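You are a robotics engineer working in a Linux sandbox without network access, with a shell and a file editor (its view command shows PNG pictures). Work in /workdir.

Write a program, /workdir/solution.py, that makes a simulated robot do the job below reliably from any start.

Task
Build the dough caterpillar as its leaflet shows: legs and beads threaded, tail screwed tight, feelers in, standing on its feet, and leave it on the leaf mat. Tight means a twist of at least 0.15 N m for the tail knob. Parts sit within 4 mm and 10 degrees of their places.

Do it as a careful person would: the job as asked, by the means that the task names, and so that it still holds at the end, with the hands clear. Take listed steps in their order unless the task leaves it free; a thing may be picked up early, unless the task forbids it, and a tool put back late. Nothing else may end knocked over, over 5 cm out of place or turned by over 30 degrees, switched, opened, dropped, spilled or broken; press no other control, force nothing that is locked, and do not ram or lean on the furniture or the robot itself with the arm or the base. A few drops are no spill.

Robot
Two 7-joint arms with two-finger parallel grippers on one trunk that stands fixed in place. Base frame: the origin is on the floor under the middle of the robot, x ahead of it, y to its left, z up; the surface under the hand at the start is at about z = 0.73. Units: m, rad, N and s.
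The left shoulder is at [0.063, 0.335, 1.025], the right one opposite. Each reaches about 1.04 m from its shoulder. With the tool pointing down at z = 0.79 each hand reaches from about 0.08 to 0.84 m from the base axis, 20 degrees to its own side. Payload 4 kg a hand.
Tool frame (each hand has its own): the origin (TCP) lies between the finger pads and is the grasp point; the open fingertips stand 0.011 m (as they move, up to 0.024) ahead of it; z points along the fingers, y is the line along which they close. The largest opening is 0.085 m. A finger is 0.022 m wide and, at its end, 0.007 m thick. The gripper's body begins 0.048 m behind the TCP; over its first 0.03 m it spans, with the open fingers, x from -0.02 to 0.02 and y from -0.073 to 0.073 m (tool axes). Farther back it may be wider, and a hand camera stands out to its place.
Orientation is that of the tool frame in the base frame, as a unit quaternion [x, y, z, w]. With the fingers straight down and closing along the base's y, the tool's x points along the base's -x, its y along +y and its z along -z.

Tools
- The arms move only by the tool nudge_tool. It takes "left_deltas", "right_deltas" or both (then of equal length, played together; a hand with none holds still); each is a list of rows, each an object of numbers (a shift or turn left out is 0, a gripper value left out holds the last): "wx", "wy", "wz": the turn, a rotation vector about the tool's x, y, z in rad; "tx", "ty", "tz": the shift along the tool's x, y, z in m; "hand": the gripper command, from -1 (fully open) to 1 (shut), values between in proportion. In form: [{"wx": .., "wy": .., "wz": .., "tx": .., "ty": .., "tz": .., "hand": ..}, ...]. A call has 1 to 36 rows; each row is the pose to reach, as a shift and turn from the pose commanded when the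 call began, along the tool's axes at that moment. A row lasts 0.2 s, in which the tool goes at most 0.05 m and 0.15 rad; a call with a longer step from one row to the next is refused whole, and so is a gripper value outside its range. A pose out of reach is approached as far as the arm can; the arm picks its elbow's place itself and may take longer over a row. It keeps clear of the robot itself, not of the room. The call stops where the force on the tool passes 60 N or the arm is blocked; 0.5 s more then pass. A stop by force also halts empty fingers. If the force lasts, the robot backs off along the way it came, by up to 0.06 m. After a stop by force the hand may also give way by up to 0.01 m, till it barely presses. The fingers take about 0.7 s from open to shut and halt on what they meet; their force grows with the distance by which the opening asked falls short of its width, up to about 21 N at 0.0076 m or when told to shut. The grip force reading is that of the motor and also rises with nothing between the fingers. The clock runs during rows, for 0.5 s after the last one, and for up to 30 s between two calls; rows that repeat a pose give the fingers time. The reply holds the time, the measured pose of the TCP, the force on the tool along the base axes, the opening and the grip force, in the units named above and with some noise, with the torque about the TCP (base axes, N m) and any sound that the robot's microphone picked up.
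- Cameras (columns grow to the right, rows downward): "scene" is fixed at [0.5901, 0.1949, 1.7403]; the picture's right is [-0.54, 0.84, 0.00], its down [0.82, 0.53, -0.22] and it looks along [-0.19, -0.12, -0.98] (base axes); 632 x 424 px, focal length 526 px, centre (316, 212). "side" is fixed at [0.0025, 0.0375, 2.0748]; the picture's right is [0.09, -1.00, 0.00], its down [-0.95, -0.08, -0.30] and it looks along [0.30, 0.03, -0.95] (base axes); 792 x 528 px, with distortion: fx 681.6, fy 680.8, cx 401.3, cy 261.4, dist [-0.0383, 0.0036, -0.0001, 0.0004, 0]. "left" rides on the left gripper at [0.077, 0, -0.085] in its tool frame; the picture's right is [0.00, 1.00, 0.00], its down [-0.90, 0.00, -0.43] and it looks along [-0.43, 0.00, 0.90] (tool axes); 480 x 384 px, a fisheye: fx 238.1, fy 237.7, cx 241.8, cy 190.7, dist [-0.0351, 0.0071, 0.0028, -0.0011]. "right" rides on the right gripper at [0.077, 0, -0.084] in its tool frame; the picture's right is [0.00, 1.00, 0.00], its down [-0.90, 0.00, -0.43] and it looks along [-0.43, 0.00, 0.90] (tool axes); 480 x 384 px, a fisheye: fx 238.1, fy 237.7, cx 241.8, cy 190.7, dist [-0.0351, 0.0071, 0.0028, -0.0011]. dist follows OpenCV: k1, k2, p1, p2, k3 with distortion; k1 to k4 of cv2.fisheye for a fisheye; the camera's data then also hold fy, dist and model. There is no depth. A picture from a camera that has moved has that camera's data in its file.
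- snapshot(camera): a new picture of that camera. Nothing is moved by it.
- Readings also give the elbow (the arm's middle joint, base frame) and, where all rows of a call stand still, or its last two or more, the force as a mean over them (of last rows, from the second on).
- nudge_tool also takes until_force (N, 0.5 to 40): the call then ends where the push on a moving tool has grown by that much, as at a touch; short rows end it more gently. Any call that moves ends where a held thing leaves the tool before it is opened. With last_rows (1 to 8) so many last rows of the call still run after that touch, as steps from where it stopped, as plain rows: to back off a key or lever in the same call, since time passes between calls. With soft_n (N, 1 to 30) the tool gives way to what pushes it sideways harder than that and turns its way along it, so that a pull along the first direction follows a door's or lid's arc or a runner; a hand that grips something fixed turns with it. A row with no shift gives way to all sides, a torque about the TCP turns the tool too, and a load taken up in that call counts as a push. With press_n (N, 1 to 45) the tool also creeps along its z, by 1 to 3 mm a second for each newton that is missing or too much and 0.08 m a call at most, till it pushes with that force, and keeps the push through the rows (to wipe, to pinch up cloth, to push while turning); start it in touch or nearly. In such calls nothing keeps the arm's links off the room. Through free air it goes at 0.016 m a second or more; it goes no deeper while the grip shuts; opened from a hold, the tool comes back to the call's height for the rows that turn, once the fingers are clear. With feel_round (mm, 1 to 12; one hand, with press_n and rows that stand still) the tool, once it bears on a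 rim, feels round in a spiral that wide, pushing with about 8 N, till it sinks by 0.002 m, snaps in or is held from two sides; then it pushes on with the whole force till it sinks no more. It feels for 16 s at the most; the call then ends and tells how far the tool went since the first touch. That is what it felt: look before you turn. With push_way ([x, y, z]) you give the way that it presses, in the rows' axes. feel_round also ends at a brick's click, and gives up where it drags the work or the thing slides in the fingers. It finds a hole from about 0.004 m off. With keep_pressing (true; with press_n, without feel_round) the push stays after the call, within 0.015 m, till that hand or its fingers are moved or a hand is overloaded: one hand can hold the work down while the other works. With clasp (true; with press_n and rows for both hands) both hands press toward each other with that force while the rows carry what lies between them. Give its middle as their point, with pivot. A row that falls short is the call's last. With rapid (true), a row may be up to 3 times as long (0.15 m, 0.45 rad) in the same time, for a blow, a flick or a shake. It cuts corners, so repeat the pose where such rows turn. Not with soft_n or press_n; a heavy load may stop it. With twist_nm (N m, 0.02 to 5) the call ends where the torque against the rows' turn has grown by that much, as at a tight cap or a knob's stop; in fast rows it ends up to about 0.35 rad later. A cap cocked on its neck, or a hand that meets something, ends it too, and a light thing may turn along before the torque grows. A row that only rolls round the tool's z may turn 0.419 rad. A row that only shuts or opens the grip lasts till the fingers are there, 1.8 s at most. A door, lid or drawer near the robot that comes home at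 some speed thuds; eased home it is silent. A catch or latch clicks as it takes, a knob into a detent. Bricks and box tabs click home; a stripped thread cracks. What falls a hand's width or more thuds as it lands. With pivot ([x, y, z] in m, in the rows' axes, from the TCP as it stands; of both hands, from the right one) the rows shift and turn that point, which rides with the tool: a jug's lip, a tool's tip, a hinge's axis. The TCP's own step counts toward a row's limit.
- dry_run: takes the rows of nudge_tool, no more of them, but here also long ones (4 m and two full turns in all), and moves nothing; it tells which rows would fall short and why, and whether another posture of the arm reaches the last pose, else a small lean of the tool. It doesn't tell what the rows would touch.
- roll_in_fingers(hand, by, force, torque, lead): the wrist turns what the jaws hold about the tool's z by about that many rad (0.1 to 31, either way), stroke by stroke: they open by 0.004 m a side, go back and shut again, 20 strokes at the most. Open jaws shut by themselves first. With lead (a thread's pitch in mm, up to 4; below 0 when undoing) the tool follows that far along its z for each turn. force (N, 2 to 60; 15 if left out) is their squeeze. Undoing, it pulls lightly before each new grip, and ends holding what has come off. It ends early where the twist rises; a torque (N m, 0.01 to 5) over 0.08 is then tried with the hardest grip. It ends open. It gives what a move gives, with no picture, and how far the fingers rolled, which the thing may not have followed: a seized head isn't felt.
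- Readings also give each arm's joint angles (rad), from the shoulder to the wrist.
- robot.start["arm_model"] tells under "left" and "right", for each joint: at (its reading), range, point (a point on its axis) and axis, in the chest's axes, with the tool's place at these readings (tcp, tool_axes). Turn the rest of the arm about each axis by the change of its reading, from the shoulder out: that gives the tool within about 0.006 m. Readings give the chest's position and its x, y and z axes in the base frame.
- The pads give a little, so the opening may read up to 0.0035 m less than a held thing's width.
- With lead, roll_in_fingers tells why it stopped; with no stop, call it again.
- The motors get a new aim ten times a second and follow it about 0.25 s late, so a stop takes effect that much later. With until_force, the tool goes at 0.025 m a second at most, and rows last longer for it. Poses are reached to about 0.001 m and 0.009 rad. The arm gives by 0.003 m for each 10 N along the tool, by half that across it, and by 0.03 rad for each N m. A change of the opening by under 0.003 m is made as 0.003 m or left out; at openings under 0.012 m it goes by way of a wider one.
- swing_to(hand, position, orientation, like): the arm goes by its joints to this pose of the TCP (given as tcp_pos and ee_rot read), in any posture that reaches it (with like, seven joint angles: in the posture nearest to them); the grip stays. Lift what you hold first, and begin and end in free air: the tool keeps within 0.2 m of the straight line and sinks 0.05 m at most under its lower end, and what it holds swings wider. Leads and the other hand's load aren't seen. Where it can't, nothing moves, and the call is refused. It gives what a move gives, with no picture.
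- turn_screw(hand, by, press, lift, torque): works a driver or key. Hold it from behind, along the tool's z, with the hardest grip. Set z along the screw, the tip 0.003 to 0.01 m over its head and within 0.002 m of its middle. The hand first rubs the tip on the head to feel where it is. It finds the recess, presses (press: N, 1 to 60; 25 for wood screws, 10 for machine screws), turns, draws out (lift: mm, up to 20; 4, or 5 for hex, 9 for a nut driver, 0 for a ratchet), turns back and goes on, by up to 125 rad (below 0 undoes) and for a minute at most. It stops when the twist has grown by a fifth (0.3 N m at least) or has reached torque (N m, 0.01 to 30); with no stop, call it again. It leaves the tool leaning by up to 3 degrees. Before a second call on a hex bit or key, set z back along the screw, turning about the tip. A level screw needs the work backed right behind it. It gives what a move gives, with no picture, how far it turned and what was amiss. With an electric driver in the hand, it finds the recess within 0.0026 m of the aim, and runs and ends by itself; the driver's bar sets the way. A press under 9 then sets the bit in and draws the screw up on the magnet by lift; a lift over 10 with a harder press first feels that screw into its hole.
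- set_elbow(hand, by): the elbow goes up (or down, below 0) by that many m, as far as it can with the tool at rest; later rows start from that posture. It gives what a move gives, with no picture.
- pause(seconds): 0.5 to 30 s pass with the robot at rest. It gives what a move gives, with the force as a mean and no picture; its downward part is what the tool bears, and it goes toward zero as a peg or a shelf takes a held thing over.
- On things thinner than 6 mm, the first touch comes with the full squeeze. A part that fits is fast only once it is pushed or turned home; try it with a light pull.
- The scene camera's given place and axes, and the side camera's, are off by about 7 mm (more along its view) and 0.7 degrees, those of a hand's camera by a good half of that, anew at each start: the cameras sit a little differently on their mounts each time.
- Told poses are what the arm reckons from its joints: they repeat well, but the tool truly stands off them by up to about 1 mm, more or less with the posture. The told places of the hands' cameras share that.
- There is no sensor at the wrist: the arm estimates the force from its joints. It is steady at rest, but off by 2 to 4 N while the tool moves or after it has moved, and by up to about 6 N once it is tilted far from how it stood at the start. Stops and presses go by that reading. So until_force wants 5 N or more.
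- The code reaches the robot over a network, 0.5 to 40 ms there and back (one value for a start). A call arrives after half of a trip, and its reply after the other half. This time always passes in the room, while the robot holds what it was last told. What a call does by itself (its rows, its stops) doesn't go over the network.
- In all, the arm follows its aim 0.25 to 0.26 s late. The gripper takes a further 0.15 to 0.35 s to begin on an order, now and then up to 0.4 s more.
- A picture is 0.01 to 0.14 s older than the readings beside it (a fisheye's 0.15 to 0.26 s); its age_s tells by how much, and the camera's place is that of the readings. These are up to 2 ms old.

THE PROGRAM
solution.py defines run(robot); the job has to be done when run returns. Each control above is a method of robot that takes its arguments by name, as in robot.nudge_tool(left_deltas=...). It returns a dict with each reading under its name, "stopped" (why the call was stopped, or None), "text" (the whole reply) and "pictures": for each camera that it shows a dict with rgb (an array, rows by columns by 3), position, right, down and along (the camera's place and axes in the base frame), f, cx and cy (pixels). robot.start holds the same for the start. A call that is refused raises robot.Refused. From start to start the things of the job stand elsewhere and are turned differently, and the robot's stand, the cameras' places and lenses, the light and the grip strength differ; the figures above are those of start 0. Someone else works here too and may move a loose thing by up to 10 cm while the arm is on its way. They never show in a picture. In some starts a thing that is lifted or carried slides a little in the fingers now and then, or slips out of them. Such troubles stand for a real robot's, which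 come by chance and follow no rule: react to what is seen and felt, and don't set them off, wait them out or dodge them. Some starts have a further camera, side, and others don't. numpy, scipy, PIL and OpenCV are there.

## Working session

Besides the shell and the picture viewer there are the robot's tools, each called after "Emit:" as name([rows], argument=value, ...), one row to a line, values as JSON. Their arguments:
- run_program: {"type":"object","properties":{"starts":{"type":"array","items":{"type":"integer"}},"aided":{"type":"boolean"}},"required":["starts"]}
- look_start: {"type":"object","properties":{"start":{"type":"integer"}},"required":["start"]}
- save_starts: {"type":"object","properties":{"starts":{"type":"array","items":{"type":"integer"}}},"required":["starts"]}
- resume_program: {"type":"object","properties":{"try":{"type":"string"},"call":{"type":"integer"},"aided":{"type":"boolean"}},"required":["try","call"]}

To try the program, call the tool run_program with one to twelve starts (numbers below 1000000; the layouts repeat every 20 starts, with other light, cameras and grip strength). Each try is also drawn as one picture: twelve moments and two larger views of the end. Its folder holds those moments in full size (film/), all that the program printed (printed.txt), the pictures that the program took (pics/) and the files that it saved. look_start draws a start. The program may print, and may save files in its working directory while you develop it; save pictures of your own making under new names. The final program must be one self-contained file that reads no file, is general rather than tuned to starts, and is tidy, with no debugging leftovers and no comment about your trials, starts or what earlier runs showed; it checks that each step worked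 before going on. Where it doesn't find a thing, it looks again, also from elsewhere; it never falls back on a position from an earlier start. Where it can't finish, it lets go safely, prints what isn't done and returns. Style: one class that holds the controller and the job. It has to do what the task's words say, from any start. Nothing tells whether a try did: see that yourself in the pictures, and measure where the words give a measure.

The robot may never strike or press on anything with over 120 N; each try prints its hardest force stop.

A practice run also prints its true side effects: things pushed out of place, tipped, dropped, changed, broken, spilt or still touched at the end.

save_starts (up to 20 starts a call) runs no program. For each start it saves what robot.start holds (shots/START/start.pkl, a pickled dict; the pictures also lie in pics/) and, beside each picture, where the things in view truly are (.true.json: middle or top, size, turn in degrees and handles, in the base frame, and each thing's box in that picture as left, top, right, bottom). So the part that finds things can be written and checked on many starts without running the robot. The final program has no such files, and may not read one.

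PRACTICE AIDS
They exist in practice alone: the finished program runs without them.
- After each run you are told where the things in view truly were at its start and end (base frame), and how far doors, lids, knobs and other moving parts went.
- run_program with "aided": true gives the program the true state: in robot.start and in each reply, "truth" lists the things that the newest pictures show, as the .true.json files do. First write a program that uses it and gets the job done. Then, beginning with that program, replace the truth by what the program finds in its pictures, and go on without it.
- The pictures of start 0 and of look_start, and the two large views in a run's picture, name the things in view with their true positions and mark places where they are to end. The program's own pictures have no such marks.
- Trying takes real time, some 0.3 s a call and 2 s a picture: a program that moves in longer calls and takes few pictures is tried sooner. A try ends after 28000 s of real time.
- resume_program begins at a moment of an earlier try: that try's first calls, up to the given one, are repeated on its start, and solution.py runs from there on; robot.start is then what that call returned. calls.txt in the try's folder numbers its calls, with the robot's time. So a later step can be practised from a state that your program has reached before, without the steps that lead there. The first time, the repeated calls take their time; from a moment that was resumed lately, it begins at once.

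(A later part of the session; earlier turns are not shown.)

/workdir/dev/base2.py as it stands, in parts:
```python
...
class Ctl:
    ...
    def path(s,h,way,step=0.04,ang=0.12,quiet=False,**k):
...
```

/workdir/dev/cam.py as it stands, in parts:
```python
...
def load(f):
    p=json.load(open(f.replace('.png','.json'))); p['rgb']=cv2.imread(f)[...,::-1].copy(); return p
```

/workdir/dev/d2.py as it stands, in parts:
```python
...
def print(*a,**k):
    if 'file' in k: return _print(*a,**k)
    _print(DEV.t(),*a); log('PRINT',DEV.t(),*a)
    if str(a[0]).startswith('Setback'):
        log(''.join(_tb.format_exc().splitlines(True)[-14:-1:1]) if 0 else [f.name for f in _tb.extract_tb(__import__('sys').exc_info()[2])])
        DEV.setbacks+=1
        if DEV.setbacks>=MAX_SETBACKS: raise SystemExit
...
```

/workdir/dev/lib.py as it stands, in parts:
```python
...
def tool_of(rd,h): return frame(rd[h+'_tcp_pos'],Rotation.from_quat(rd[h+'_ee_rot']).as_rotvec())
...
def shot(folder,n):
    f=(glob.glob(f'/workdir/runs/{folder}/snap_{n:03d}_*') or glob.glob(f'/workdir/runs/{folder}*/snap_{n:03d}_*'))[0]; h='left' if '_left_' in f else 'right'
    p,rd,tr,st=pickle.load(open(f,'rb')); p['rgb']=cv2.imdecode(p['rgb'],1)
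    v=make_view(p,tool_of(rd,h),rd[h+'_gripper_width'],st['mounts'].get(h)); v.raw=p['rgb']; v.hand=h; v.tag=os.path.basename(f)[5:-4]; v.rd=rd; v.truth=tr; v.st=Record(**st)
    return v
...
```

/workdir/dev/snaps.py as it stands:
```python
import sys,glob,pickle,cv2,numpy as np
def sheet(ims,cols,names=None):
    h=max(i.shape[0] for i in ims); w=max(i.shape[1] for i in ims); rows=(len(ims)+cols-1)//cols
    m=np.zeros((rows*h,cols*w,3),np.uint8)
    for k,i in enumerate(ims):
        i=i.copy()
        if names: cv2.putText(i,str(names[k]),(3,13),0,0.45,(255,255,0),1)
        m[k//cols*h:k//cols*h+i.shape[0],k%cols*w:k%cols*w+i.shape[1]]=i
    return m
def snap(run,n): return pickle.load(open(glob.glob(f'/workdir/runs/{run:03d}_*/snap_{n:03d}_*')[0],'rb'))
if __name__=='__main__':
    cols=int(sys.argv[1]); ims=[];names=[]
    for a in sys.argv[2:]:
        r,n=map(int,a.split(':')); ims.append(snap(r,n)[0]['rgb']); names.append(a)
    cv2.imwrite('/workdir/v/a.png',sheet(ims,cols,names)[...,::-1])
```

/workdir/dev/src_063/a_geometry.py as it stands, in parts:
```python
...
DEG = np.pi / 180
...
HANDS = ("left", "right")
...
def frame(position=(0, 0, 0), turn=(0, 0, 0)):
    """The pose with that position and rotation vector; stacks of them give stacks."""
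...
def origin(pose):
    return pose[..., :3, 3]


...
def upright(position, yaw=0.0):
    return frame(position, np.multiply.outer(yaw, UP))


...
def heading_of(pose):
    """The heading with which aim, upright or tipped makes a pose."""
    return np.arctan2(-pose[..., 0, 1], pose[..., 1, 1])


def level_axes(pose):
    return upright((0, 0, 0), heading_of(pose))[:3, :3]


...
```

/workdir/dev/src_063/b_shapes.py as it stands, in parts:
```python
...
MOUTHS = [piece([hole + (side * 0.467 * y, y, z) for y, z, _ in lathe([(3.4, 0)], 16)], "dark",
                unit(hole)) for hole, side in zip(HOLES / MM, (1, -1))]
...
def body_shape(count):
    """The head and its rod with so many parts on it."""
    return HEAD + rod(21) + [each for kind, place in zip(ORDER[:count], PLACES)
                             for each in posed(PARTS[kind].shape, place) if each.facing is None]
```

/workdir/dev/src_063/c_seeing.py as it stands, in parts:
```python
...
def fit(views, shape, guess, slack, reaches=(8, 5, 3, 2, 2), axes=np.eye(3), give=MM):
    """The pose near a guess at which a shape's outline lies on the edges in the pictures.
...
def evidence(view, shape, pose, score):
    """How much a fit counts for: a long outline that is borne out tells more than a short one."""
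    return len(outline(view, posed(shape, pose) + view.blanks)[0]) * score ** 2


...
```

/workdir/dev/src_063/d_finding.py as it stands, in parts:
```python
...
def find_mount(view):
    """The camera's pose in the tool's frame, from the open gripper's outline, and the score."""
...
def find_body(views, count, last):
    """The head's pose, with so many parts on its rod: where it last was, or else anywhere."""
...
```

View /workdir/v/a.png

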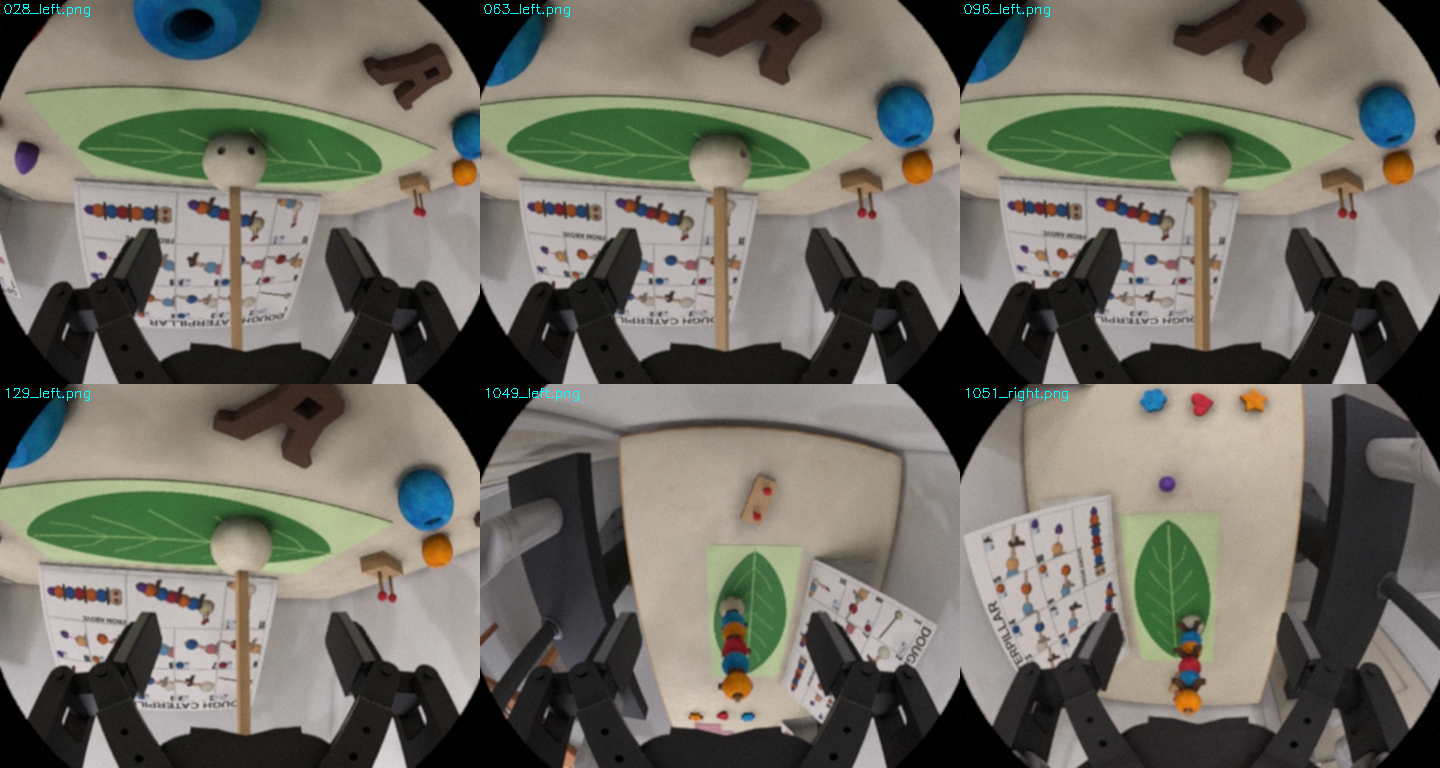

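```bash
cd /workdir; cat > dev/fl.py <<'EOF'
exec(open('/workdir/dev/lib.py').read())
_v=shot('058_start56',0)
def _told(p):
    axes=np.column_stack([p[a] for a in('right','down','along')]); return frame(p['position'],Rotation.from_matrix(axes).as_rotvec())
NOM={}
for _h in HANDS:
    _f=sorted(glob.glob(f'/workdir/runs/058_start56/snap_*_{_h}_*'))[0]; _p,_rd,_,_=pickle.load(open(_f,'rb')); NOM[_h]=inv(tool_of(_rd,_h))@_told(_p)
def pics(folder): return sorted(((int(os.path.basename(f).split('_')[0]),os.path.basename(f)[:-4].split('_')[1],f) for f in glob.glob(f'/workdir/runs/{folder}/pics/*.png') if not os.path.basename(f).startswith('000')))
def raw(f):
    p=json.load(open(f[:-3]+'json')); p['rgb']=cv2.imread(f)[...,::-1].copy(); return p
_M={}
def fview(folder,n,opening=0.085,mv=None):
    mv=mv or job.make_view
    _,h,f=[e for e in pics(folder) if e[0]==n][0]
    if (folder,h,mv) not in _M:
        p=raw([e for e in pics(folder) if e[1]==h][0][2]); _M[folder,h,mv]=find_mount(mv(p,_told(p)@inv(NOM[h]),0.085))
    p=raw(f); v=mv(p,_told(p)@inv(NOM[h]),opening,_M[folder,h,mv][0]); v.raw=p['rgb']; v.hand=h; v.tag=f'{folder[-2:]}:{n}'; v.mscore=_M[folder,h,mv][1]; return v
def surveys(folder):
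    P=pics(folder); out=[]
    for a,b in zip(P,P[1:]):
        if a[1]=='left' and b[1]=='right' and b[0]-a[0]<=3:
            pa=json.load(open(a[2][:-3]+'json'))['position']
            if abs(pa[1]-0.397)<0.01 and abs(pa[0]-0.47)<0.01: out.append((a[0],b[0]))
    return out
def blur_of(rgb):
    g=rgb.astype(np.float32).mean(2)
    def grad(s):
        b=cv2.GaussianBlur(g,(0,0),s); return np.hypot(cv2.Sobel(b,-1,1,0),cv2.Sobel(b,-1,0,1))
    a,b=grad(0.6),grad(2.0); m=(a>=cv2.dilate(a,np.ones((3,3)))*0.9)&(b>np.percentile(b,97))
    return np.median(a[m]/b[m])
def noise_of(rgb):
    g=rgb.astype(np.float32); d=g-cv2.GaussianBlur(g,(0,0),1.0); m=g.mean(2)>100
    return np.median(abs(d[m]))/np.median(g[m])*1.48
EOF
cat > dev/t75.py <<'EOF'
exec(open('dev/fl.py').read())
for d in sorted(glob.glob('runs/06[03]_*')):
    folder=d[5:]; S=surveys(folder); vs=[fview(folder,n) for n in S[0]]
    body=find_body(vs,0,None)[0]
    sc=fit(vs,body_shape(0),body,(6,6,.5,.1,.1,.1))[1]
    n=[e[0] for e in pics(folder) if e[0]>S[0][1]][0]; v=fview(folder,n)
    b,s=fit([v],body_shape(0),body,(1,3,.5,.1,.1,.1),axes=level_axes(v.tool))
    fits=[fit([v],MOUTHS,g,(0.1,0.1,0.7,0.1,0.1,4),(4,2,2)) for g in upright(origin(b),np.arange(-40,41,5)*DEG)]
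    bb,ms=max(fits,key=lambda f:evidence(v,MOUTHS,*f))
    print(folder,'sharp',[round(float(blur_of(x.raw)),2) for x in vs],'noise',[round(float(noise_of(x.raw)),3) for x in vs],'mount',[round(x.mscore,2) for x in vs],f'body {sc:.2f} face {s:.2f} mouths {ms:.2f} {heading_of(bb)/DEG:.0f}',v.hand,len(S),flush=True)
EOF
export OMP_NUM_THREADS=1; time python3 dev/t75.py
```

```text
060_start68 sharp [1.88, 2.27] noise [0.008, 0.012] mount [np.float64(0.46), np.float64(0.46)] body 0.82 face 0.76 mouths 0.00 -40 left 28
060_start69 sharp [1.82, 2.33] noise [0.012, 0.009] mount [np.float64(0.48), np.float64(0.45)] body 0.75 face 0.81 mouths 0.00 -40 left 30
060_start70 sharp [2.33, 2.35] noise [0.011, 0.01] mount [np.float64(0.49), np.float64(0.45)] body 0.84 face 0.84 mouths 0.00 -40 left 20
060_start71 sharp [2.22, 2.23] noise [0.008, 0.007] mount [np.float64(0.5), np.float64(0.44)] body 0.79 face 0.65 mouths 0.00 -40 left 28
060_start72 sharp [2.18, 2.13] noise [0.006, 0.012] mount [np.float64(0.49), np.float64(0.44)] body 0.80 face 0.77 mouths 0.00 -40 left 18
060_start73 sharp [1.98, 2.18] noise [0.008, 0.008] mount [np.float64(0.48), np.float64(0.46)] body 0.74 face 0.81 mouths 0.00 -40 left 21
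063_start74 sharp [2.07, 2.26] noise [0.006, 0.006] mount [np.float64(0.48), np.float64(0.43)] body 0.79 face 0.85 mouths 0.00 -40 left 22
063_start75 sharp [2.19, 2.11] noise [0.006, 0.009] mount [np.float64(0.47), np.float64(0.43)] body 0.75 face 0.74 mouths 0.00 -40 left 21
063_start76 sharp [1.76, 1.72] noise [0.01, 0.011] mount [np.float64(0.45), np.float64(0.45)] body 0.53 face 0.79 mouths 0.00 -40 left 40
063_start77 sharp [2.02, 2.15] noise [0.007, 0.015] mount [np.float64(0.45), np.float64(0.44)] body 0.64 face 0.77 mouths 0.00 -40 left 27
063_start78 sharp [2.06, 2.37] noise [0.019, 0.006] mount [np.float64(0.45), np.float64(0.45)] body 0.80 face 0.79 mouths 0.00 -40 left 30
063_start79 sharp [2.29, 2.24] noise [0.011, 0.008] mount [np.float64(0.46), np.float64(0.46)] body 0.76 face 0.80 mouths 0.00 -40 left 33
063_start80 sharp [2.36, 1.7] noise [0.007, 0.012] mount [np.float64(0.5), np.float64(0.44)] body 0.82 face 0.83 mouths 0.00 -40 left 29
063_start81 sharp [2.19, 1.86] noise [0.011, 0.012] mount [np.float64(0.48), np.float64(0.45)] body 0.61 face 0.73 mouths 0.00 -40 left 33
063_start82 sharp [2.15, 2.03] noise [0.007, 0.01] mount [np.float64(0.48), np.float64(0.45)] body 0.73 face 0.76 mouths 0.00 -40 left 35
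063_start83 sharp [1.92, 1.85] noise [0.005, 0.008] mount [np.float64(0.43), np.float64(0.44)] body 0.87 face 0.91 mouths 0.00 -40 left 23
real	0m13.660s
user	0m13.249s
sys	0m0.098s
```

```bash
cd /workdir && cmp solution.py dev/final_063.txt && echo same && wc -l solution.py && python3 -m py_compile solution.py && echo compiled && grep -nE "open\(|np\.load|pickle|imread|imwrite|\.save\(|truth|TODO|debug|start [0-9]" solution.py; grep -nE "^(class|def|import|from) " solution.py; ls
```

```text
same
1592 solution.py
compiled
8:from collections import Counter
9:from itertools import product
10:from types import SimpleNamespace as Record
12:import cv2
13:import numpy as np
14:from numpy.linalg import inv, norm
15:from scipy.spatial.transform import Rotation
29:def frame(position=(0, 0, 0), turn=(0, 0, 0)):
40:def origin(pose):
44:def turn_of(pose):
49:def apply(pose, points):
53:def moved(pose, shift):
57:def placed(pose, position):
61:def at_height(pose, z):
65:def upright(position, yaw=0.0):
69:def aim(position, heading, lean=0.0):
74:def tipped(position, heading, tilt=np.pi / 2):
79:def heading_of(pose):
84:def level_axes(pose):
88:def stands(pose):
92:def toward(heading):
96:def wrap(angle):
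100:def unit(vectors):
104:def apart(one, other):
109:def between(start, end, swing, share):
116:def difference(one, other):
137:def piece(points, colour=None, facing=None):
142:def lathe(profile, sides=36):
147:def ball(radius, half_length, centre=0.0):
152:def box(xs, ys, zs):
156:def plate(corners, side=1):
160:def posed(shape, pose):
166:def bead(colour):
171:def feeler(length):
176:def rod(start, colour="wood"):
217:def kind_of_part(shape, colour, symmetries, ways, sway=(1, 6), soft=False, **measures):
251:def body_shape(count):
259:def make_view(picture, tool, opening, mount=None):
277:def fingers(opening):
288:def hiding(view, shape):
295:def from_tool(view):
301:def stretch(view, angle):
305:def project(view, points):
311:def sight(view, pixels):
320:def in_picture(view, pixels, margin=6):
326:def sample(view, pixels):
331:def coloured(rgb, colour):
338:def patch_of(view, rays, z):
346:def patches(view, colour, z, widest=np.inf):
363:def outline(view, shape, spacing=2.5):
408:def edges(view, pixels, normals, mixes, reach):
424:def fit(views, shape, guess, slack, reaches=(8, 5, 3, 2, 2), axes=np.eye(3), give=MM):
460:def evidence(view, shape, pose, score):
465:def cover(view, shape, colour, inset=2):
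476:def obstacle(xs, ys, zs, radius=0.0, slope=0.0, spots=()):
486:def clearest(fits):
490:def find_mount(view):
501:def find_mat(views):
516:def on_mat(mat, points, margin=0.0):
520:def find_leaflet(views, mat):
533:def is_print(leaflet, eye, point):
541:def find_column(views, count):
552:def body_guesses(views, count):
562:def find_body(views, count, last):
573:def is_there(views, part, pose):
580:def has_feeler(views, place):
588:def sized_patches(view, part, z):
593:def part_patches(view, part):
601:def part_guesses(view, kind, mat):
620:def fit_loose(views, part, shape, guess, mm, degrees, reaches=(8, 5, 3, 2)):
627:def find_parts(views, kind, mat, leaflet):
646:def find_obstacles(views):
662:def arm_model(start, hand):
670:def forward(arm, joints):
679:def follow(arm, joints, goals, steps=20):
711:def hand_balls(opening):
721:def foresee(arm, joints, route, opening, obstacles, taken=None):
779:def other(hand):
783:def overhead(pose):
788:def grip_on(point, reach, lean=0.0):
793:def workable(tool):
798:def errand_to(ends, depth, kind, grips, tolls=(0,)):
808:def errand_aside(places, kind, grips, tolls):
835:class Builder:
1591:def run(robot):
__pycache__
dev
job.py
pics
runs
shots
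solution.py
src
start0
tab.py
v
```

```bash
cd /workdir && sed -n 1,470p solution.py
```

```text
"""Builds the dough caterpillar of the leaflet and leaves it standing on the leaf mat.

The head is stood on the mat with its rod up, the legs and beads are threaded from above, and
the tail knob is screwed on while the other hand holds a leg. The caterpillar is then tipped
onto its feet and gets its feelers. Everything is found with the two hand cameras, by fitting
the outlines of the parts to the edges in the pictures.
"""
from collections import Counter
from itertools import product
from types import SimpleNamespace as Record

import cv2
import numpy as np
from numpy.linalg import inv, norm
from scipy.spatial.transform import Rotation

MM = 0.001
DEG = np.pi / 180
UP = np.array([0.0, 0.0, 1.0])
HANDS = ("left", "right")
TABLE = 0.73
MAT, MAT_TOP = (0.2, 0.4), TABLE + 2 * MM
LEAFLET_WIDTH, LEAFLET_HEIGHT, LEAFLET_SLOPE, LEAFLET_MARGIN = 0.42, 0.265, 0.72, 0.015
TURNS = np.arange(0, 360, 30) * DEG


# ------------------------------------------------------------------ poses, as 4 x 4 matrices

def frame(position=(0, 0, 0), turn=(0, 0, 0)):
    """The pose with that position and rotation vector; stacks of them give stacks."""
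    position, turn = np.broadcast_arrays(np.asarray(position, float), np.asarray(turn, float))
    pose = np.zeros(turn.shape[:-1] + (4, 4))
    matrices = Rotation.from_rotvec(turn.reshape(-1, 3).copy()).as_matrix()
    pose[..., :3, :3] = matrices.reshape(turn.shape + (3,))
    pose[..., :3, 3] = position
    pose[..., 3, 3] = 1
    return pose


def origin(pose):
    return pose[..., :3, 3]


def turn_of(pose):
    turns = Rotation.from_matrix(pose[..., :3, :3].reshape(-1, 3, 3)).as_rotvec()
    return turns.reshape(pose.shape[:-2] + (3,))


def apply(pose, points):
    return points @ np.swapaxes(pose[..., :3, :3], -1, -2) + pose[..., None, :3, 3]


def moved(pose, shift):
    return frame(shift) @ pose


def placed(pose, position):
    return moved(pose, position - origin(pose))


def at_height(pose, z):
    return moved(pose, np.multiply.outer(z - pose[..., 2, 3], UP))


def upright(position, yaw=0.0):
    return frame(position, np.multiply.outer(yaw, UP))


def aim(position, heading, lean=0.0):
    """A tool pose, fingers down, that leans them toward the heading and its camera away."""
    return upright(position, heading) @ frame(turn=(0, np.pi - lean, 0))


def tipped(position, heading, tilt=np.pi / 2):
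    """The pose of a part whose z is tipped toward the heading; lying flat, its x points down."""
    return upright(position, heading) @ frame(turn=(0, tilt, 0))


def heading_of(pose):
    """The heading with which aim, upright or tipped makes a pose."""
    return np.arctan2(-pose[..., 0, 1], pose[..., 1, 1])


def level_axes(pose):
    return upright((0, 0, 0), heading_of(pose))[:3, :3]


def stands(pose):
    return abs(pose[2, 2]) > 0.9


def toward(heading):
    return np.array([np.cos(heading), np.sin(heading), 0.0])


def wrap(angle):
    return (angle + np.pi) % (2 * np.pi) - np.pi


def unit(vectors):
    return vectors / np.maximum(norm(vectors, axis=-1, keepdims=True), 1e-12)


def apart(one, other):
    """The level distance between two poses."""
    return norm((origin(one) - origin(other))[..., :2], axis=-1)


def between(start, end, swing, share):
    """The pose a share of the way along a straight move that swings so far about the vertical."""
    rest = turn_of(inv(start) @ upright((0, 0, 0), -swing) @ end)
    pose = upright((0, 0, 0), swing * share) @ start @ frame(turn=rest * share)
    return placed(pose, origin(start) + (origin(end) - origin(start)) * share)


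def difference(one, other):
    """How far two poses are apart, and by what angle."""
    step = inv(one) @ other
    return norm(origin(step)), norm(turn_of(step))


# ------------------------------------------------------------------ the parts

# A shape is a list of convex pieces. Each has a mix of red, green and blue that reads higher
# inside its outline than outside. A piece that is `facing` somewhere is a hole in a surface.
MIX = {"blue": (-1, 0, 1), "orange": (1, 0, -1), "red": (1, -1, 0), "purple": (0, -3, 2.4),
       "pale": (0, 0, 2), "cream": (1, -2, 1), "wood": (2, 0, -2), "brown": (0.7, -1.9, 0),
       "dark": (-0.4, -0.5, -0.3), "dark blue": (0, -0.5, -1), "dark orange": (-1, -0.3, 0),
       "dark red": (-1.2, 0, 0)}
# Hue in degrees, saturation and brightness, each from and to, with the table taken for white.
COLOURS = {"blue": (180, 230, 0.45, 1, 0.2, 2), "orange": (18, 55, 0.6, 1, 0.4, 2),
           "red": (-25, 15, 0.52, 1, 0.25, 2), "purple": (240, 300, 0.28, 1, 0.2, 2),
           "brown": (-25, 32, 0.1, 0.6, 0.17, 0.72), "green": (80, 160, 0.09, 1, 0.3, 2),
           "wood": (10, 50, 0.2, 0.6, 0.45, 1.1)}


def piece(points, colour=None, facing=None):
    mix = None if colour is None else np.array(MIX[colour], float)
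    return Record(points=np.asarray(points, float) * MM, mix=mix, facing=facing)


def lathe(profile, sides=36):
    angles = np.arange(sides) * 2 * np.pi / sides
    return np.array([(r * np.cos(a), r * np.sin(a), z) for r, z in profile for a in angles])


def ball(radius, half_length, centre=0.0):
    angles = np.linspace(-1, 1, 13) * np.arcsin(half_length / radius)
    return lathe(zip(radius * np.cos(angles), centre + radius * np.sin(angles)))


def box(xs, ys, zs):
    return np.array([(x, y, z) for x in xs for y in ys for z in zs], float)


def plate(corners, side=1):
    return np.array([(x, side * y, z) for x, y in corners for z in (-5, 5)], float)


def posed(shape, pose):
    return [Record(points=apply(pose, each.points), mix=each.mix,
                   facing=None if each.facing is None else pose[:3, :3] @ each.facing)
            for each in shape]


def bead(colour):
    bores = [piece(lathe([(6.9, 16 * end)]), f"dark {colour}", end * UP) for end in (1, -1)]
    return [piece(ball(22.1, 18), colour)] + bores


def feeler(length):
    return [piece(ball(7.5, 7.5), "red"),
            piece(lathe([(3, 0), (3, 2.5 - length), (2, -length)], 16), "wood")]


def rod(start, colour="wood"):
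    """The rod, from so many mm above the head's middle up to its tip."""
    shaft = [piece(box((-4.5, 4.5), (-4.5, 4.5), (start, 224)), colour)] if start < 224 else []
    return shaft + [piece(lathe([(3.6, max(start, 224)), (3.6, 243), (2.8, 244)], 16), colour)]


# Each part's z runs along the rod, toward the tail, and its x toward the feet.
HUB = [(-14, 8.5), (-8.8, 14), (4.9, 14), (14, 4)]
SHANK = [(4.9, 14), (25.3, 21.8), (34, 21.8), (34, 11.5), (14, 4), (4.9, 4)]
TOE = [(25.3, 21.8), (27.2, 29), (31.5, 29), (34, 26), (34, 21.8)]
LEG = ([piece(np.r_[plate(HUB), plate(HUB, -1)], "brown")]
       + [piece(plate(corners, side), "brown") for corners in (SHANK, TOE) for side in (1, -1)]
       + [piece(box((-4.8, 4.8), (-4.8, 4.8), [5 * end]), "dark", end * UP) for end in (1, -1)])
KNOB = [piece(lathe([(15, -17), (16, -3.5), (14, 3), (10, 8), (6.7, 13), (1.5, 16)]), "purple")]
STICK = 51.5 * MM                      # from the middle of a feeler's ball to its foot
FEELER = feeler(51.5)
HEAD_BACK, ROD_TIP = 21 * MM, 244 * MM  # along the rod, from the middle of the head
HOLES = np.array([(-24.3, 11.35, -1.2), (-24.3, -11.35, -1.2)]) * MM
HOLE_DEPTH = 17 * MM
MOUTHS = [piece([hole + (side * 0.467 * y, y, z) for y, z, _ in lathe([(3.4, 0)], 16)], "dark",
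                unit(hole)) for hole, side in zip(HOLES / MM, (1, -1))]
HEAD = [piece(ball(27, 21), "cream")] + MOUTHS
BLOCK = [piece(box((-21, 69), (-20, 20), (-56.5, -34.5)), "wood")]   # about one of its feelers
# The open gripper as its own camera sees it: pad, finger, knuckle, links and palm, in tool axes.
GRIPPER = [piece(np.multiply(corners, (1, side, 1)), "dark") for side in (1, -1) for corners in (
    [(11.4, 48.5, -1.6), (11.3, 48.6, 6.2), (9.9, 41.6, 8.1), (-10.1, 42.3, 9.3),
     (-9.5, 41.8, -27)],
    [(7.7, 55.2, -25.1), (7.5, 55.3, -1.9), (7.4, 53.4, 3.1)],
    [(11.8, 56.3, -36), (12.9, 54.5, -32.9), (12.6, 52.5, -30.1)],
    [(8.1, 67.3, -35.3), (7.3, 60.9, -32.4)],
    [(12.6, 69.6, -66.7), (12.4, 73.1, -41.3), (12.4, 72.5, -38.7), (12.6, 70.2, -36.5),
     (13.1, 65.7, -35.9), (11.4, 62.3, -37.6)],
    [(-10.6, 61, -41.5), (-11, 58.2, -65.4)],
    [(17.9, 29.3, -67.7), (17.5, 40, -55.4), (17.5, 31.3, -47.7), (18.1, 20.7, -60)],
    [(8.8, 23.6, -56.4), (9, 20.1, -53.1), (8.9, 16.2, -51.2)],
    [(11.1, 16.3, -49.7), (11, 7.8, -49.7), (10.8, 3.8, -50.7)])]


SPINS, FLIP = upright((0, 0, 0), TURNS), frame(turn=(np.pi, 0, 0))


def kind_of_part(shape, colour, symmetries, ways, sway=(1, 6), soft=False, **measures):
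    """A kind of part; its symmetries are the turns after which it is the same.

    It is put in place in one of so many ways round, and may be seen to sway in the fingers by
    so many degrees about its x and y. Its measures, in mm: its radius and height; the height of
    its middle with its z upright and level; the least and greatest width of its patch of colour;
    the opening with which the fingers come, what they shut to, and the least that they read with
    it gripped.
    """
    return Record(shape=shape, colour=colour, symmetries=symmetries, round=len(symmetries) > 2,
                  ways=SPINS[::len(SPINS) // ways], sway=sway, soft=soft,
                  **{name: np.multiply(value, MM) for name, value in measures.items()})


# A bead is soft and a firm grip narrows its bore, so it is held lightly and square to the rod.
PARTS = {
    "leg": kind_of_part(LEG, "brown", np.array([np.eye(4), FLIP]), 1, radius=32, height=10,
                        standing=5, lying=34, patch=(20, 53), opening=48, squeeze=0, gripped=25),
    "knob": kind_of_part(KNOB, "purple", SPINS, 12, radius=17, height=33, standing=17,
                         lying=16, patch=(24, 50), opening=55, squeeze=0, gripped=28),
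    "feeler": kind_of_part(FEELER, "red", SPINS, 12, (4, 6), radius=9, height=64, standing=56.5,
                           lying=7.5, patch=(7, 23), opening=35, squeeze=9, gripped=11),
    **{colour: kind_of_part(bead(colour), colour, np.r_[SPINS, SPINS @ FLIP], 4, (1, 0.3), True,
                            radius=23, height=40, standing=18, lying=22, patch=(31, 50),
                            opening=64, squeeze=39.6, gripped=35)
       for colour in ("blue", "orange", "red")}}
ORDER = ("leg", "blue", "orange", "leg", "red", "blue", "leg", "orange", "knob")
LENGTHS = np.array([2 * PARTS[kind].standing for kind in ORDER])
TOPS = HEAD_BACK + np.r_[0, np.cumsum(LENGTHS)]    # where so many parts end, from the head's middle
PLACES = frame(np.outer(TOPS[:-1] + LENGTHS / 2, UP))
WAIST, LEGS_ON = PLACES[3], 7          # the middle leg, and the count of parts with the last one
STANDING, LYING = MAT_TOP + HEAD_BACK, MAT_TOP + 34 * MM   # the height of the head's middle


def body_shape(count):
    """The head and its rod with so many parts on it."""
    return HEAD + rod(21) + [each for kind, place in zip(ORDER[:count], PLACES)
                             for each in posed(PARTS[kind].shape, place) if each.facing is None]


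# ------------------------------------------------------------------ pictures

def make_view(picture, tool, opening, mount=None):
    """A hand camera's picture, white-balanced on its bright parts, with the camera's pose.

    mount is the camera's pose in the tool's frame, and the told one where it is left out.
    """
    rgb = picture["rgb"].astype(np.float32)
    brightness = rgb.sum(axis=2)
    low, high = np.percentile(brightness, (60, 90))
    white = np.median(rgb[(brightness >= low) & (brightness <= high)], axis=0)
    axes = np.column_stack([picture[axis] for axis in ("right", "down", "along")])
    told = frame(picture["position"], Rotation.from_matrix(axes).as_rotvec())
    return Record(rgb=cv2.GaussianBlur(rgb / np.maximum(white, 1), (0, 0), 0.6), tool=tool,
                  pose=told if mount is None else tool @ mount, dist=np.array(picture["dist"]),
                  focal=np.array([picture["f"], picture["fy"]]),
                  centre=np.array([picture["cx"], picture["cy"]]),
                  blanks=posed(fingers(opening), tool))


def fingers(opening):
    """Blank pieces for what the hand hides in its own picture."""
    half = opening / 2 / MM
    tip = 24 - 13 * (half / 42.5) ** 3
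    blocks = [box((-11, 11), (half, half + 8), (tip - 38, tip)),
              box((-8, 8), (half, half + 14), (tip - 45, tip - 6)),
              np.r_[box((-14, 19), (half + 1, half + 30), [tip - 42]),
                    box((-19, 19), (0, 62), [-80]), box([-19], (0, 40), [-48])]]
    return [piece(block * (1, side, 1)) for block in blocks for side in (1, -1)]


def hiding(view, shape):
    """The view with whatever a posed shape covers left out."""
    blanks = [piece(each.points / MM) for each in shape
              if each.facing is None and apply(inv(view.pose), each.points)[:, 2].max() > 0]
    return Record(**{**vars(view), "blanks": view.blanks + blanks})


def from_tool(view):
    """The view in the frame of the tool that took it."""
    back = inv(view.tool)
    return Record(**{**vars(view), "pose": back @ view.pose, "blanks": posed(view.blanks, back)})


def stretch(view, angle):
    return np.polyval(np.r_[view.dist[::-1], 1], np.minimum(angle, np.pi / 2) ** 2)


def project(view, points):
    local = (points - origin(view.pose)) @ view.pose[:3, :3]
    angle = np.arctan2(norm(local[..., :2], axis=-1), local[..., 2])[..., None]
    return unit(local[..., :2]) * angle * stretch(view, angle) * view.focal + view.centre


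def sight(view, pixels):
    """The directions, in the base frame, in which those pixels look."""
    offset = (pixels - view.centre) / view.focal
    angle = radius = norm(offset, axis=-1, keepdims=True)
    for _ in range(6):
        angle = radius / stretch(view, angle)
    return np.concatenate([unit(offset) * np.sin(angle), np.cos(angle)], -1) @ view.pose[:3, :3].T


def in_picture(view, pixels, margin=6):
    size = np.array(view.rgb.shape[1::-1])
    return (((pixels > margin) & (pixels < size - margin)).all(axis=-1)
            & (norm(pixels - view.centre, axis=-1) < 0.53 * size[0] - margin))


def sample(view, pixels):
    pixels = pixels.astype(np.float32)
    return cv2.remap(view.rgb, pixels[..., 0], pixels[..., 1], cv2.INTER_LINEAR)


def coloured(rgb, colour):
    hue, saturation, value = np.moveaxis(cv2.cvtColor(rgb, cv2.COLOR_RGB2HSV), -1, 0)
    first, last, pale, full, dark, bright = COLOURS[colour]
    return (((hue - first) % 360 < last - first) & (saturation > pale) & (saturation <= full)
            & (value > dark) & (value < bright))


def patch_of(view, rays, z):
    """The points where those lines of sight meet the level z, their middle and their width."""
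    ranges = (z - view.pose[2, 3]) / rays[:, 2]
    points = origin(view.pose) + rays * ranges[:, None]
    return Record(points=points, middle=points.mean(axis=0),
                  width=2 * np.sqrt((ranges ** 2).sum() / view.focal.prod() / np.pi))


def patches(view, colour, z, widest=np.inf):
    """The patches of a colour at the level z; one too wide is taken for two that touch."""
    mask = cv2.morphologyEx(coloured(view.rgb, colour).astype(np.uint8), cv2.MORPH_OPEN,
                            np.ones((3, 3), np.uint8))
    for blank in view.blanks:
        cv2.fillConvexPoly(mask, cv2.convexHull(project(view, blank.points).astype(np.int32)), 0)
    count, labels = cv2.connectedComponents(mask)
    found = []
    for label in range(1, count):
        rays = sight(view, np.argwhere(labels == label)[:, ::-1])
        if len(rays) >= 9 and rays[:, 2].max() < -0.15:
            lengthwise = (rays - rays.mean(axis=0)) @ np.linalg.eigh(np.cov(rays.T))[1][:, -1]
            halves = (lengthwise > 0) & (patch_of(view, rays, z).width > widest)
            found += [patch_of(view, rays[halves == half], z) for half in set(halves)]
    return found


def outline(view, shape, spacing=2.5):
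    """Points along the outline of a posed shape: in space, in the picture, normal and mix."""
    eye = origin(view.pose)
    shape = [each for each in shape if each.facing is None
             or each.facing @ unit(eye - each.points.mean(axis=0)) > 0.35]
    middles = [each.points.mean(axis=0) for each in shape if each.mix is not None]
    if not middles:
        return np.split(np.zeros((0, 10)), (3, 5, 7), axis=1)
    ahead = unit(unit(middles - eye).sum(axis=0))
    across = unit(np.cross(ahead, view.pose[:3, 1]))
    axes = np.column_stack([across, np.cross(ahead, across), ahead])
    hulls, rims = [], []
    for each in shape:
        local = (each.points - eye) @ axes
        flat = local[:, :2] / np.maximum(local[:, 2:], 0.1 * norm(local, axis=1, keepdims=True))
        order = cv2.convexHull(flat.astype(np.float32), returnPoints=False)[:, 0]
        order = np.r_[order, order[0]]
        outward = unit(np.diff(flat[order], axis=0)[:, ::-1] * (1, -1))
        if each.facing is None:
            hulls.append((each, outward, (outward * flat[order[1:]]).sum(axis=1)))
        if each.mix is not None:
            rims.append((each, each.points[order], outward))
    found = []
    for each, corners, outward in rims:
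        angles = norm(np.diff(unit(corners - eye), axis=0), axis=1)
        lengths = np.r_[0, np.cumsum(angles)] * view.focal[0]
        marks = np.arange(spacing / 2, lengths[-1], spacing)
        side = np.searchsorted(lengths, marks) - 1
        share = (marks - lengths[side]) / np.diff(lengths)[side]
        ranges = norm(corners - eye, axis=1)
        share = share * ranges[side] / (share * ranges[side] + (1 - share) * ranges[side + 1])
        points = corners[side] + (corners[side + 1] - corners[side]) * share[:, None]
        local = (points - eye) @ axes
        beyond = local[:, :2] / local[:, 2:] + outward[side] * 1.5 / view.focal[0]
        pixels = project(view, points)
        keep = in_picture(view, pixels)
        for other, normals, limits in hulls:
            if other is not each and (each.facing is None or other.mix is None):
                keep &= (beyond @ normals.T > limits).any(axis=1)
        along = unit(project(view, points + unit(np.diff(corners, axis=0))[side] * 1e-5) - pixels)
        found.append(np.c_[points, pixels, along[:, ::-1] * (1, -1),
                           np.tile(each.mix, (len(points), 1))][keep])
    return np.split(np.concatenate(found), (3, 5, 7), axis=1)


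def edges(view, pixels, normals, mixes, reach):
    """How far along each normal the picture's edge lies, and how much that finding counts."""
    steps = np.arange(-reach - 1.5, reach + 1.6, 0.5)
    colours = sample(view, pixels[:, None] + normals[:, None] * steps[:, None])
    profile = (colours * mixes[:, None]).sum(axis=2)
    fall, steps = profile[:, :-4] - profile[:, 4:], steps[2:-2]
    left, middle, right = fall[:, :-2], fall[:, 1:-1], fall[:, 2:]
    peaks = np.where((middle >= left) & (middle >= right), middle, 0)
    best = np.argmax(peaks / (1 + (steps[1:-1] / reach) ** 2), axis=1)
    left, middle, right, peak = (row[np.arange(len(best)), best]
                                 for row in (left, middle, right, peaks))
    bend = np.maximum(2 * middle - left - right, 1e-6)
    offsets = steps[1:-1][best] + 0.25 * (right - left) / bend
    return np.where(peak > 0, offsets, 0), np.clip((peak - 0.04) / 0.08, 0, 1)


def fit(views, shape, guess, slack, reaches=(8, 5, 3, 2, 2), axes=np.eye(3), give=MM):
    """The pose near a guess at which a shape's outline lies on the edges in the pictures.

    slack is the uncertainty of the guess along and about the axes, in mm and degrees; the
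    shape may also swell a little. Returns the pose and the share of the outline that the
    pictures bear out.
    """
    scale = np.r_[np.multiply(slack, np.repeat((MM, DEG), 3)), 0.4]
    change, pose, score = np.zeros(7), guess, 0.0
    for reach in reaches:
        slopes, gaps, weights = [], [], []
        for view in views:
            points, pixels, normals, mixes = outline(view, posed(shape, pose) + view.blanks)
            if len(points):
                offsets, counts = edges(view, pixels, normals, mixes, reach)
                pull = ((project(view, points + axes.T[:, None] * 1e-5) - pixels) * normals).sum(2)
                twist = np.cross((points - origin(pose)) @ axes, pull.T)
                swell = 1 + give * view.focal[0] / norm(points - origin(view.pose), axis=1)
                slopes.append(np.c_[pull.T / 1e-5, twist / 1e-5, swell] * scale)
                gaps.append(offsets - change[6] * scale[6] * swell)
                weights.append(counts)
        if sum(map(len, gaps)) < 7:
            return guess, 0.0
        slopes, gaps, weights = (np.concatenate(rows) for rows in (slopes, gaps, weights))
        step = np.zeros(7)
        for tolerance in (reach, reach / 2, reach / 4, reach / 4):
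            trust = weights / (1 + ((gaps - slopes @ step) / tolerance) ** 2) ** 2
            step = np.linalg.solve(slopes.T * trust @ slopes + np.eye(7),
                                   slopes.T * trust @ gaps - change)
        change += step
        score = np.mean(weights * np.exp(-(gaps - slopes @ step) ** 2))
        shift, turn = (change * scale)[:6].reshape(2, 3) @ axes.T
        pose = placed(frame(turn=turn) @ guess, origin(guess) + shift)
    return pose, score


def evidence(view, shape, pose, score):
    """How much a fit counts for: a long outline that is borne out tells more than a short one."""
    return len(outline(view, posed(shape, pose) + view.blanks)[0]) * score ** 2


def cover(view, shape, colour, inset=2):
    """The share of a posed shape's outline that has the colour so many pixels inside it."""
    solid = [each for each in shape if each.facing is None]
    _, pixels, normals, _ = outline(view, solid + view.blanks)
    if len(pixels) < 6:
        return 0.0
```

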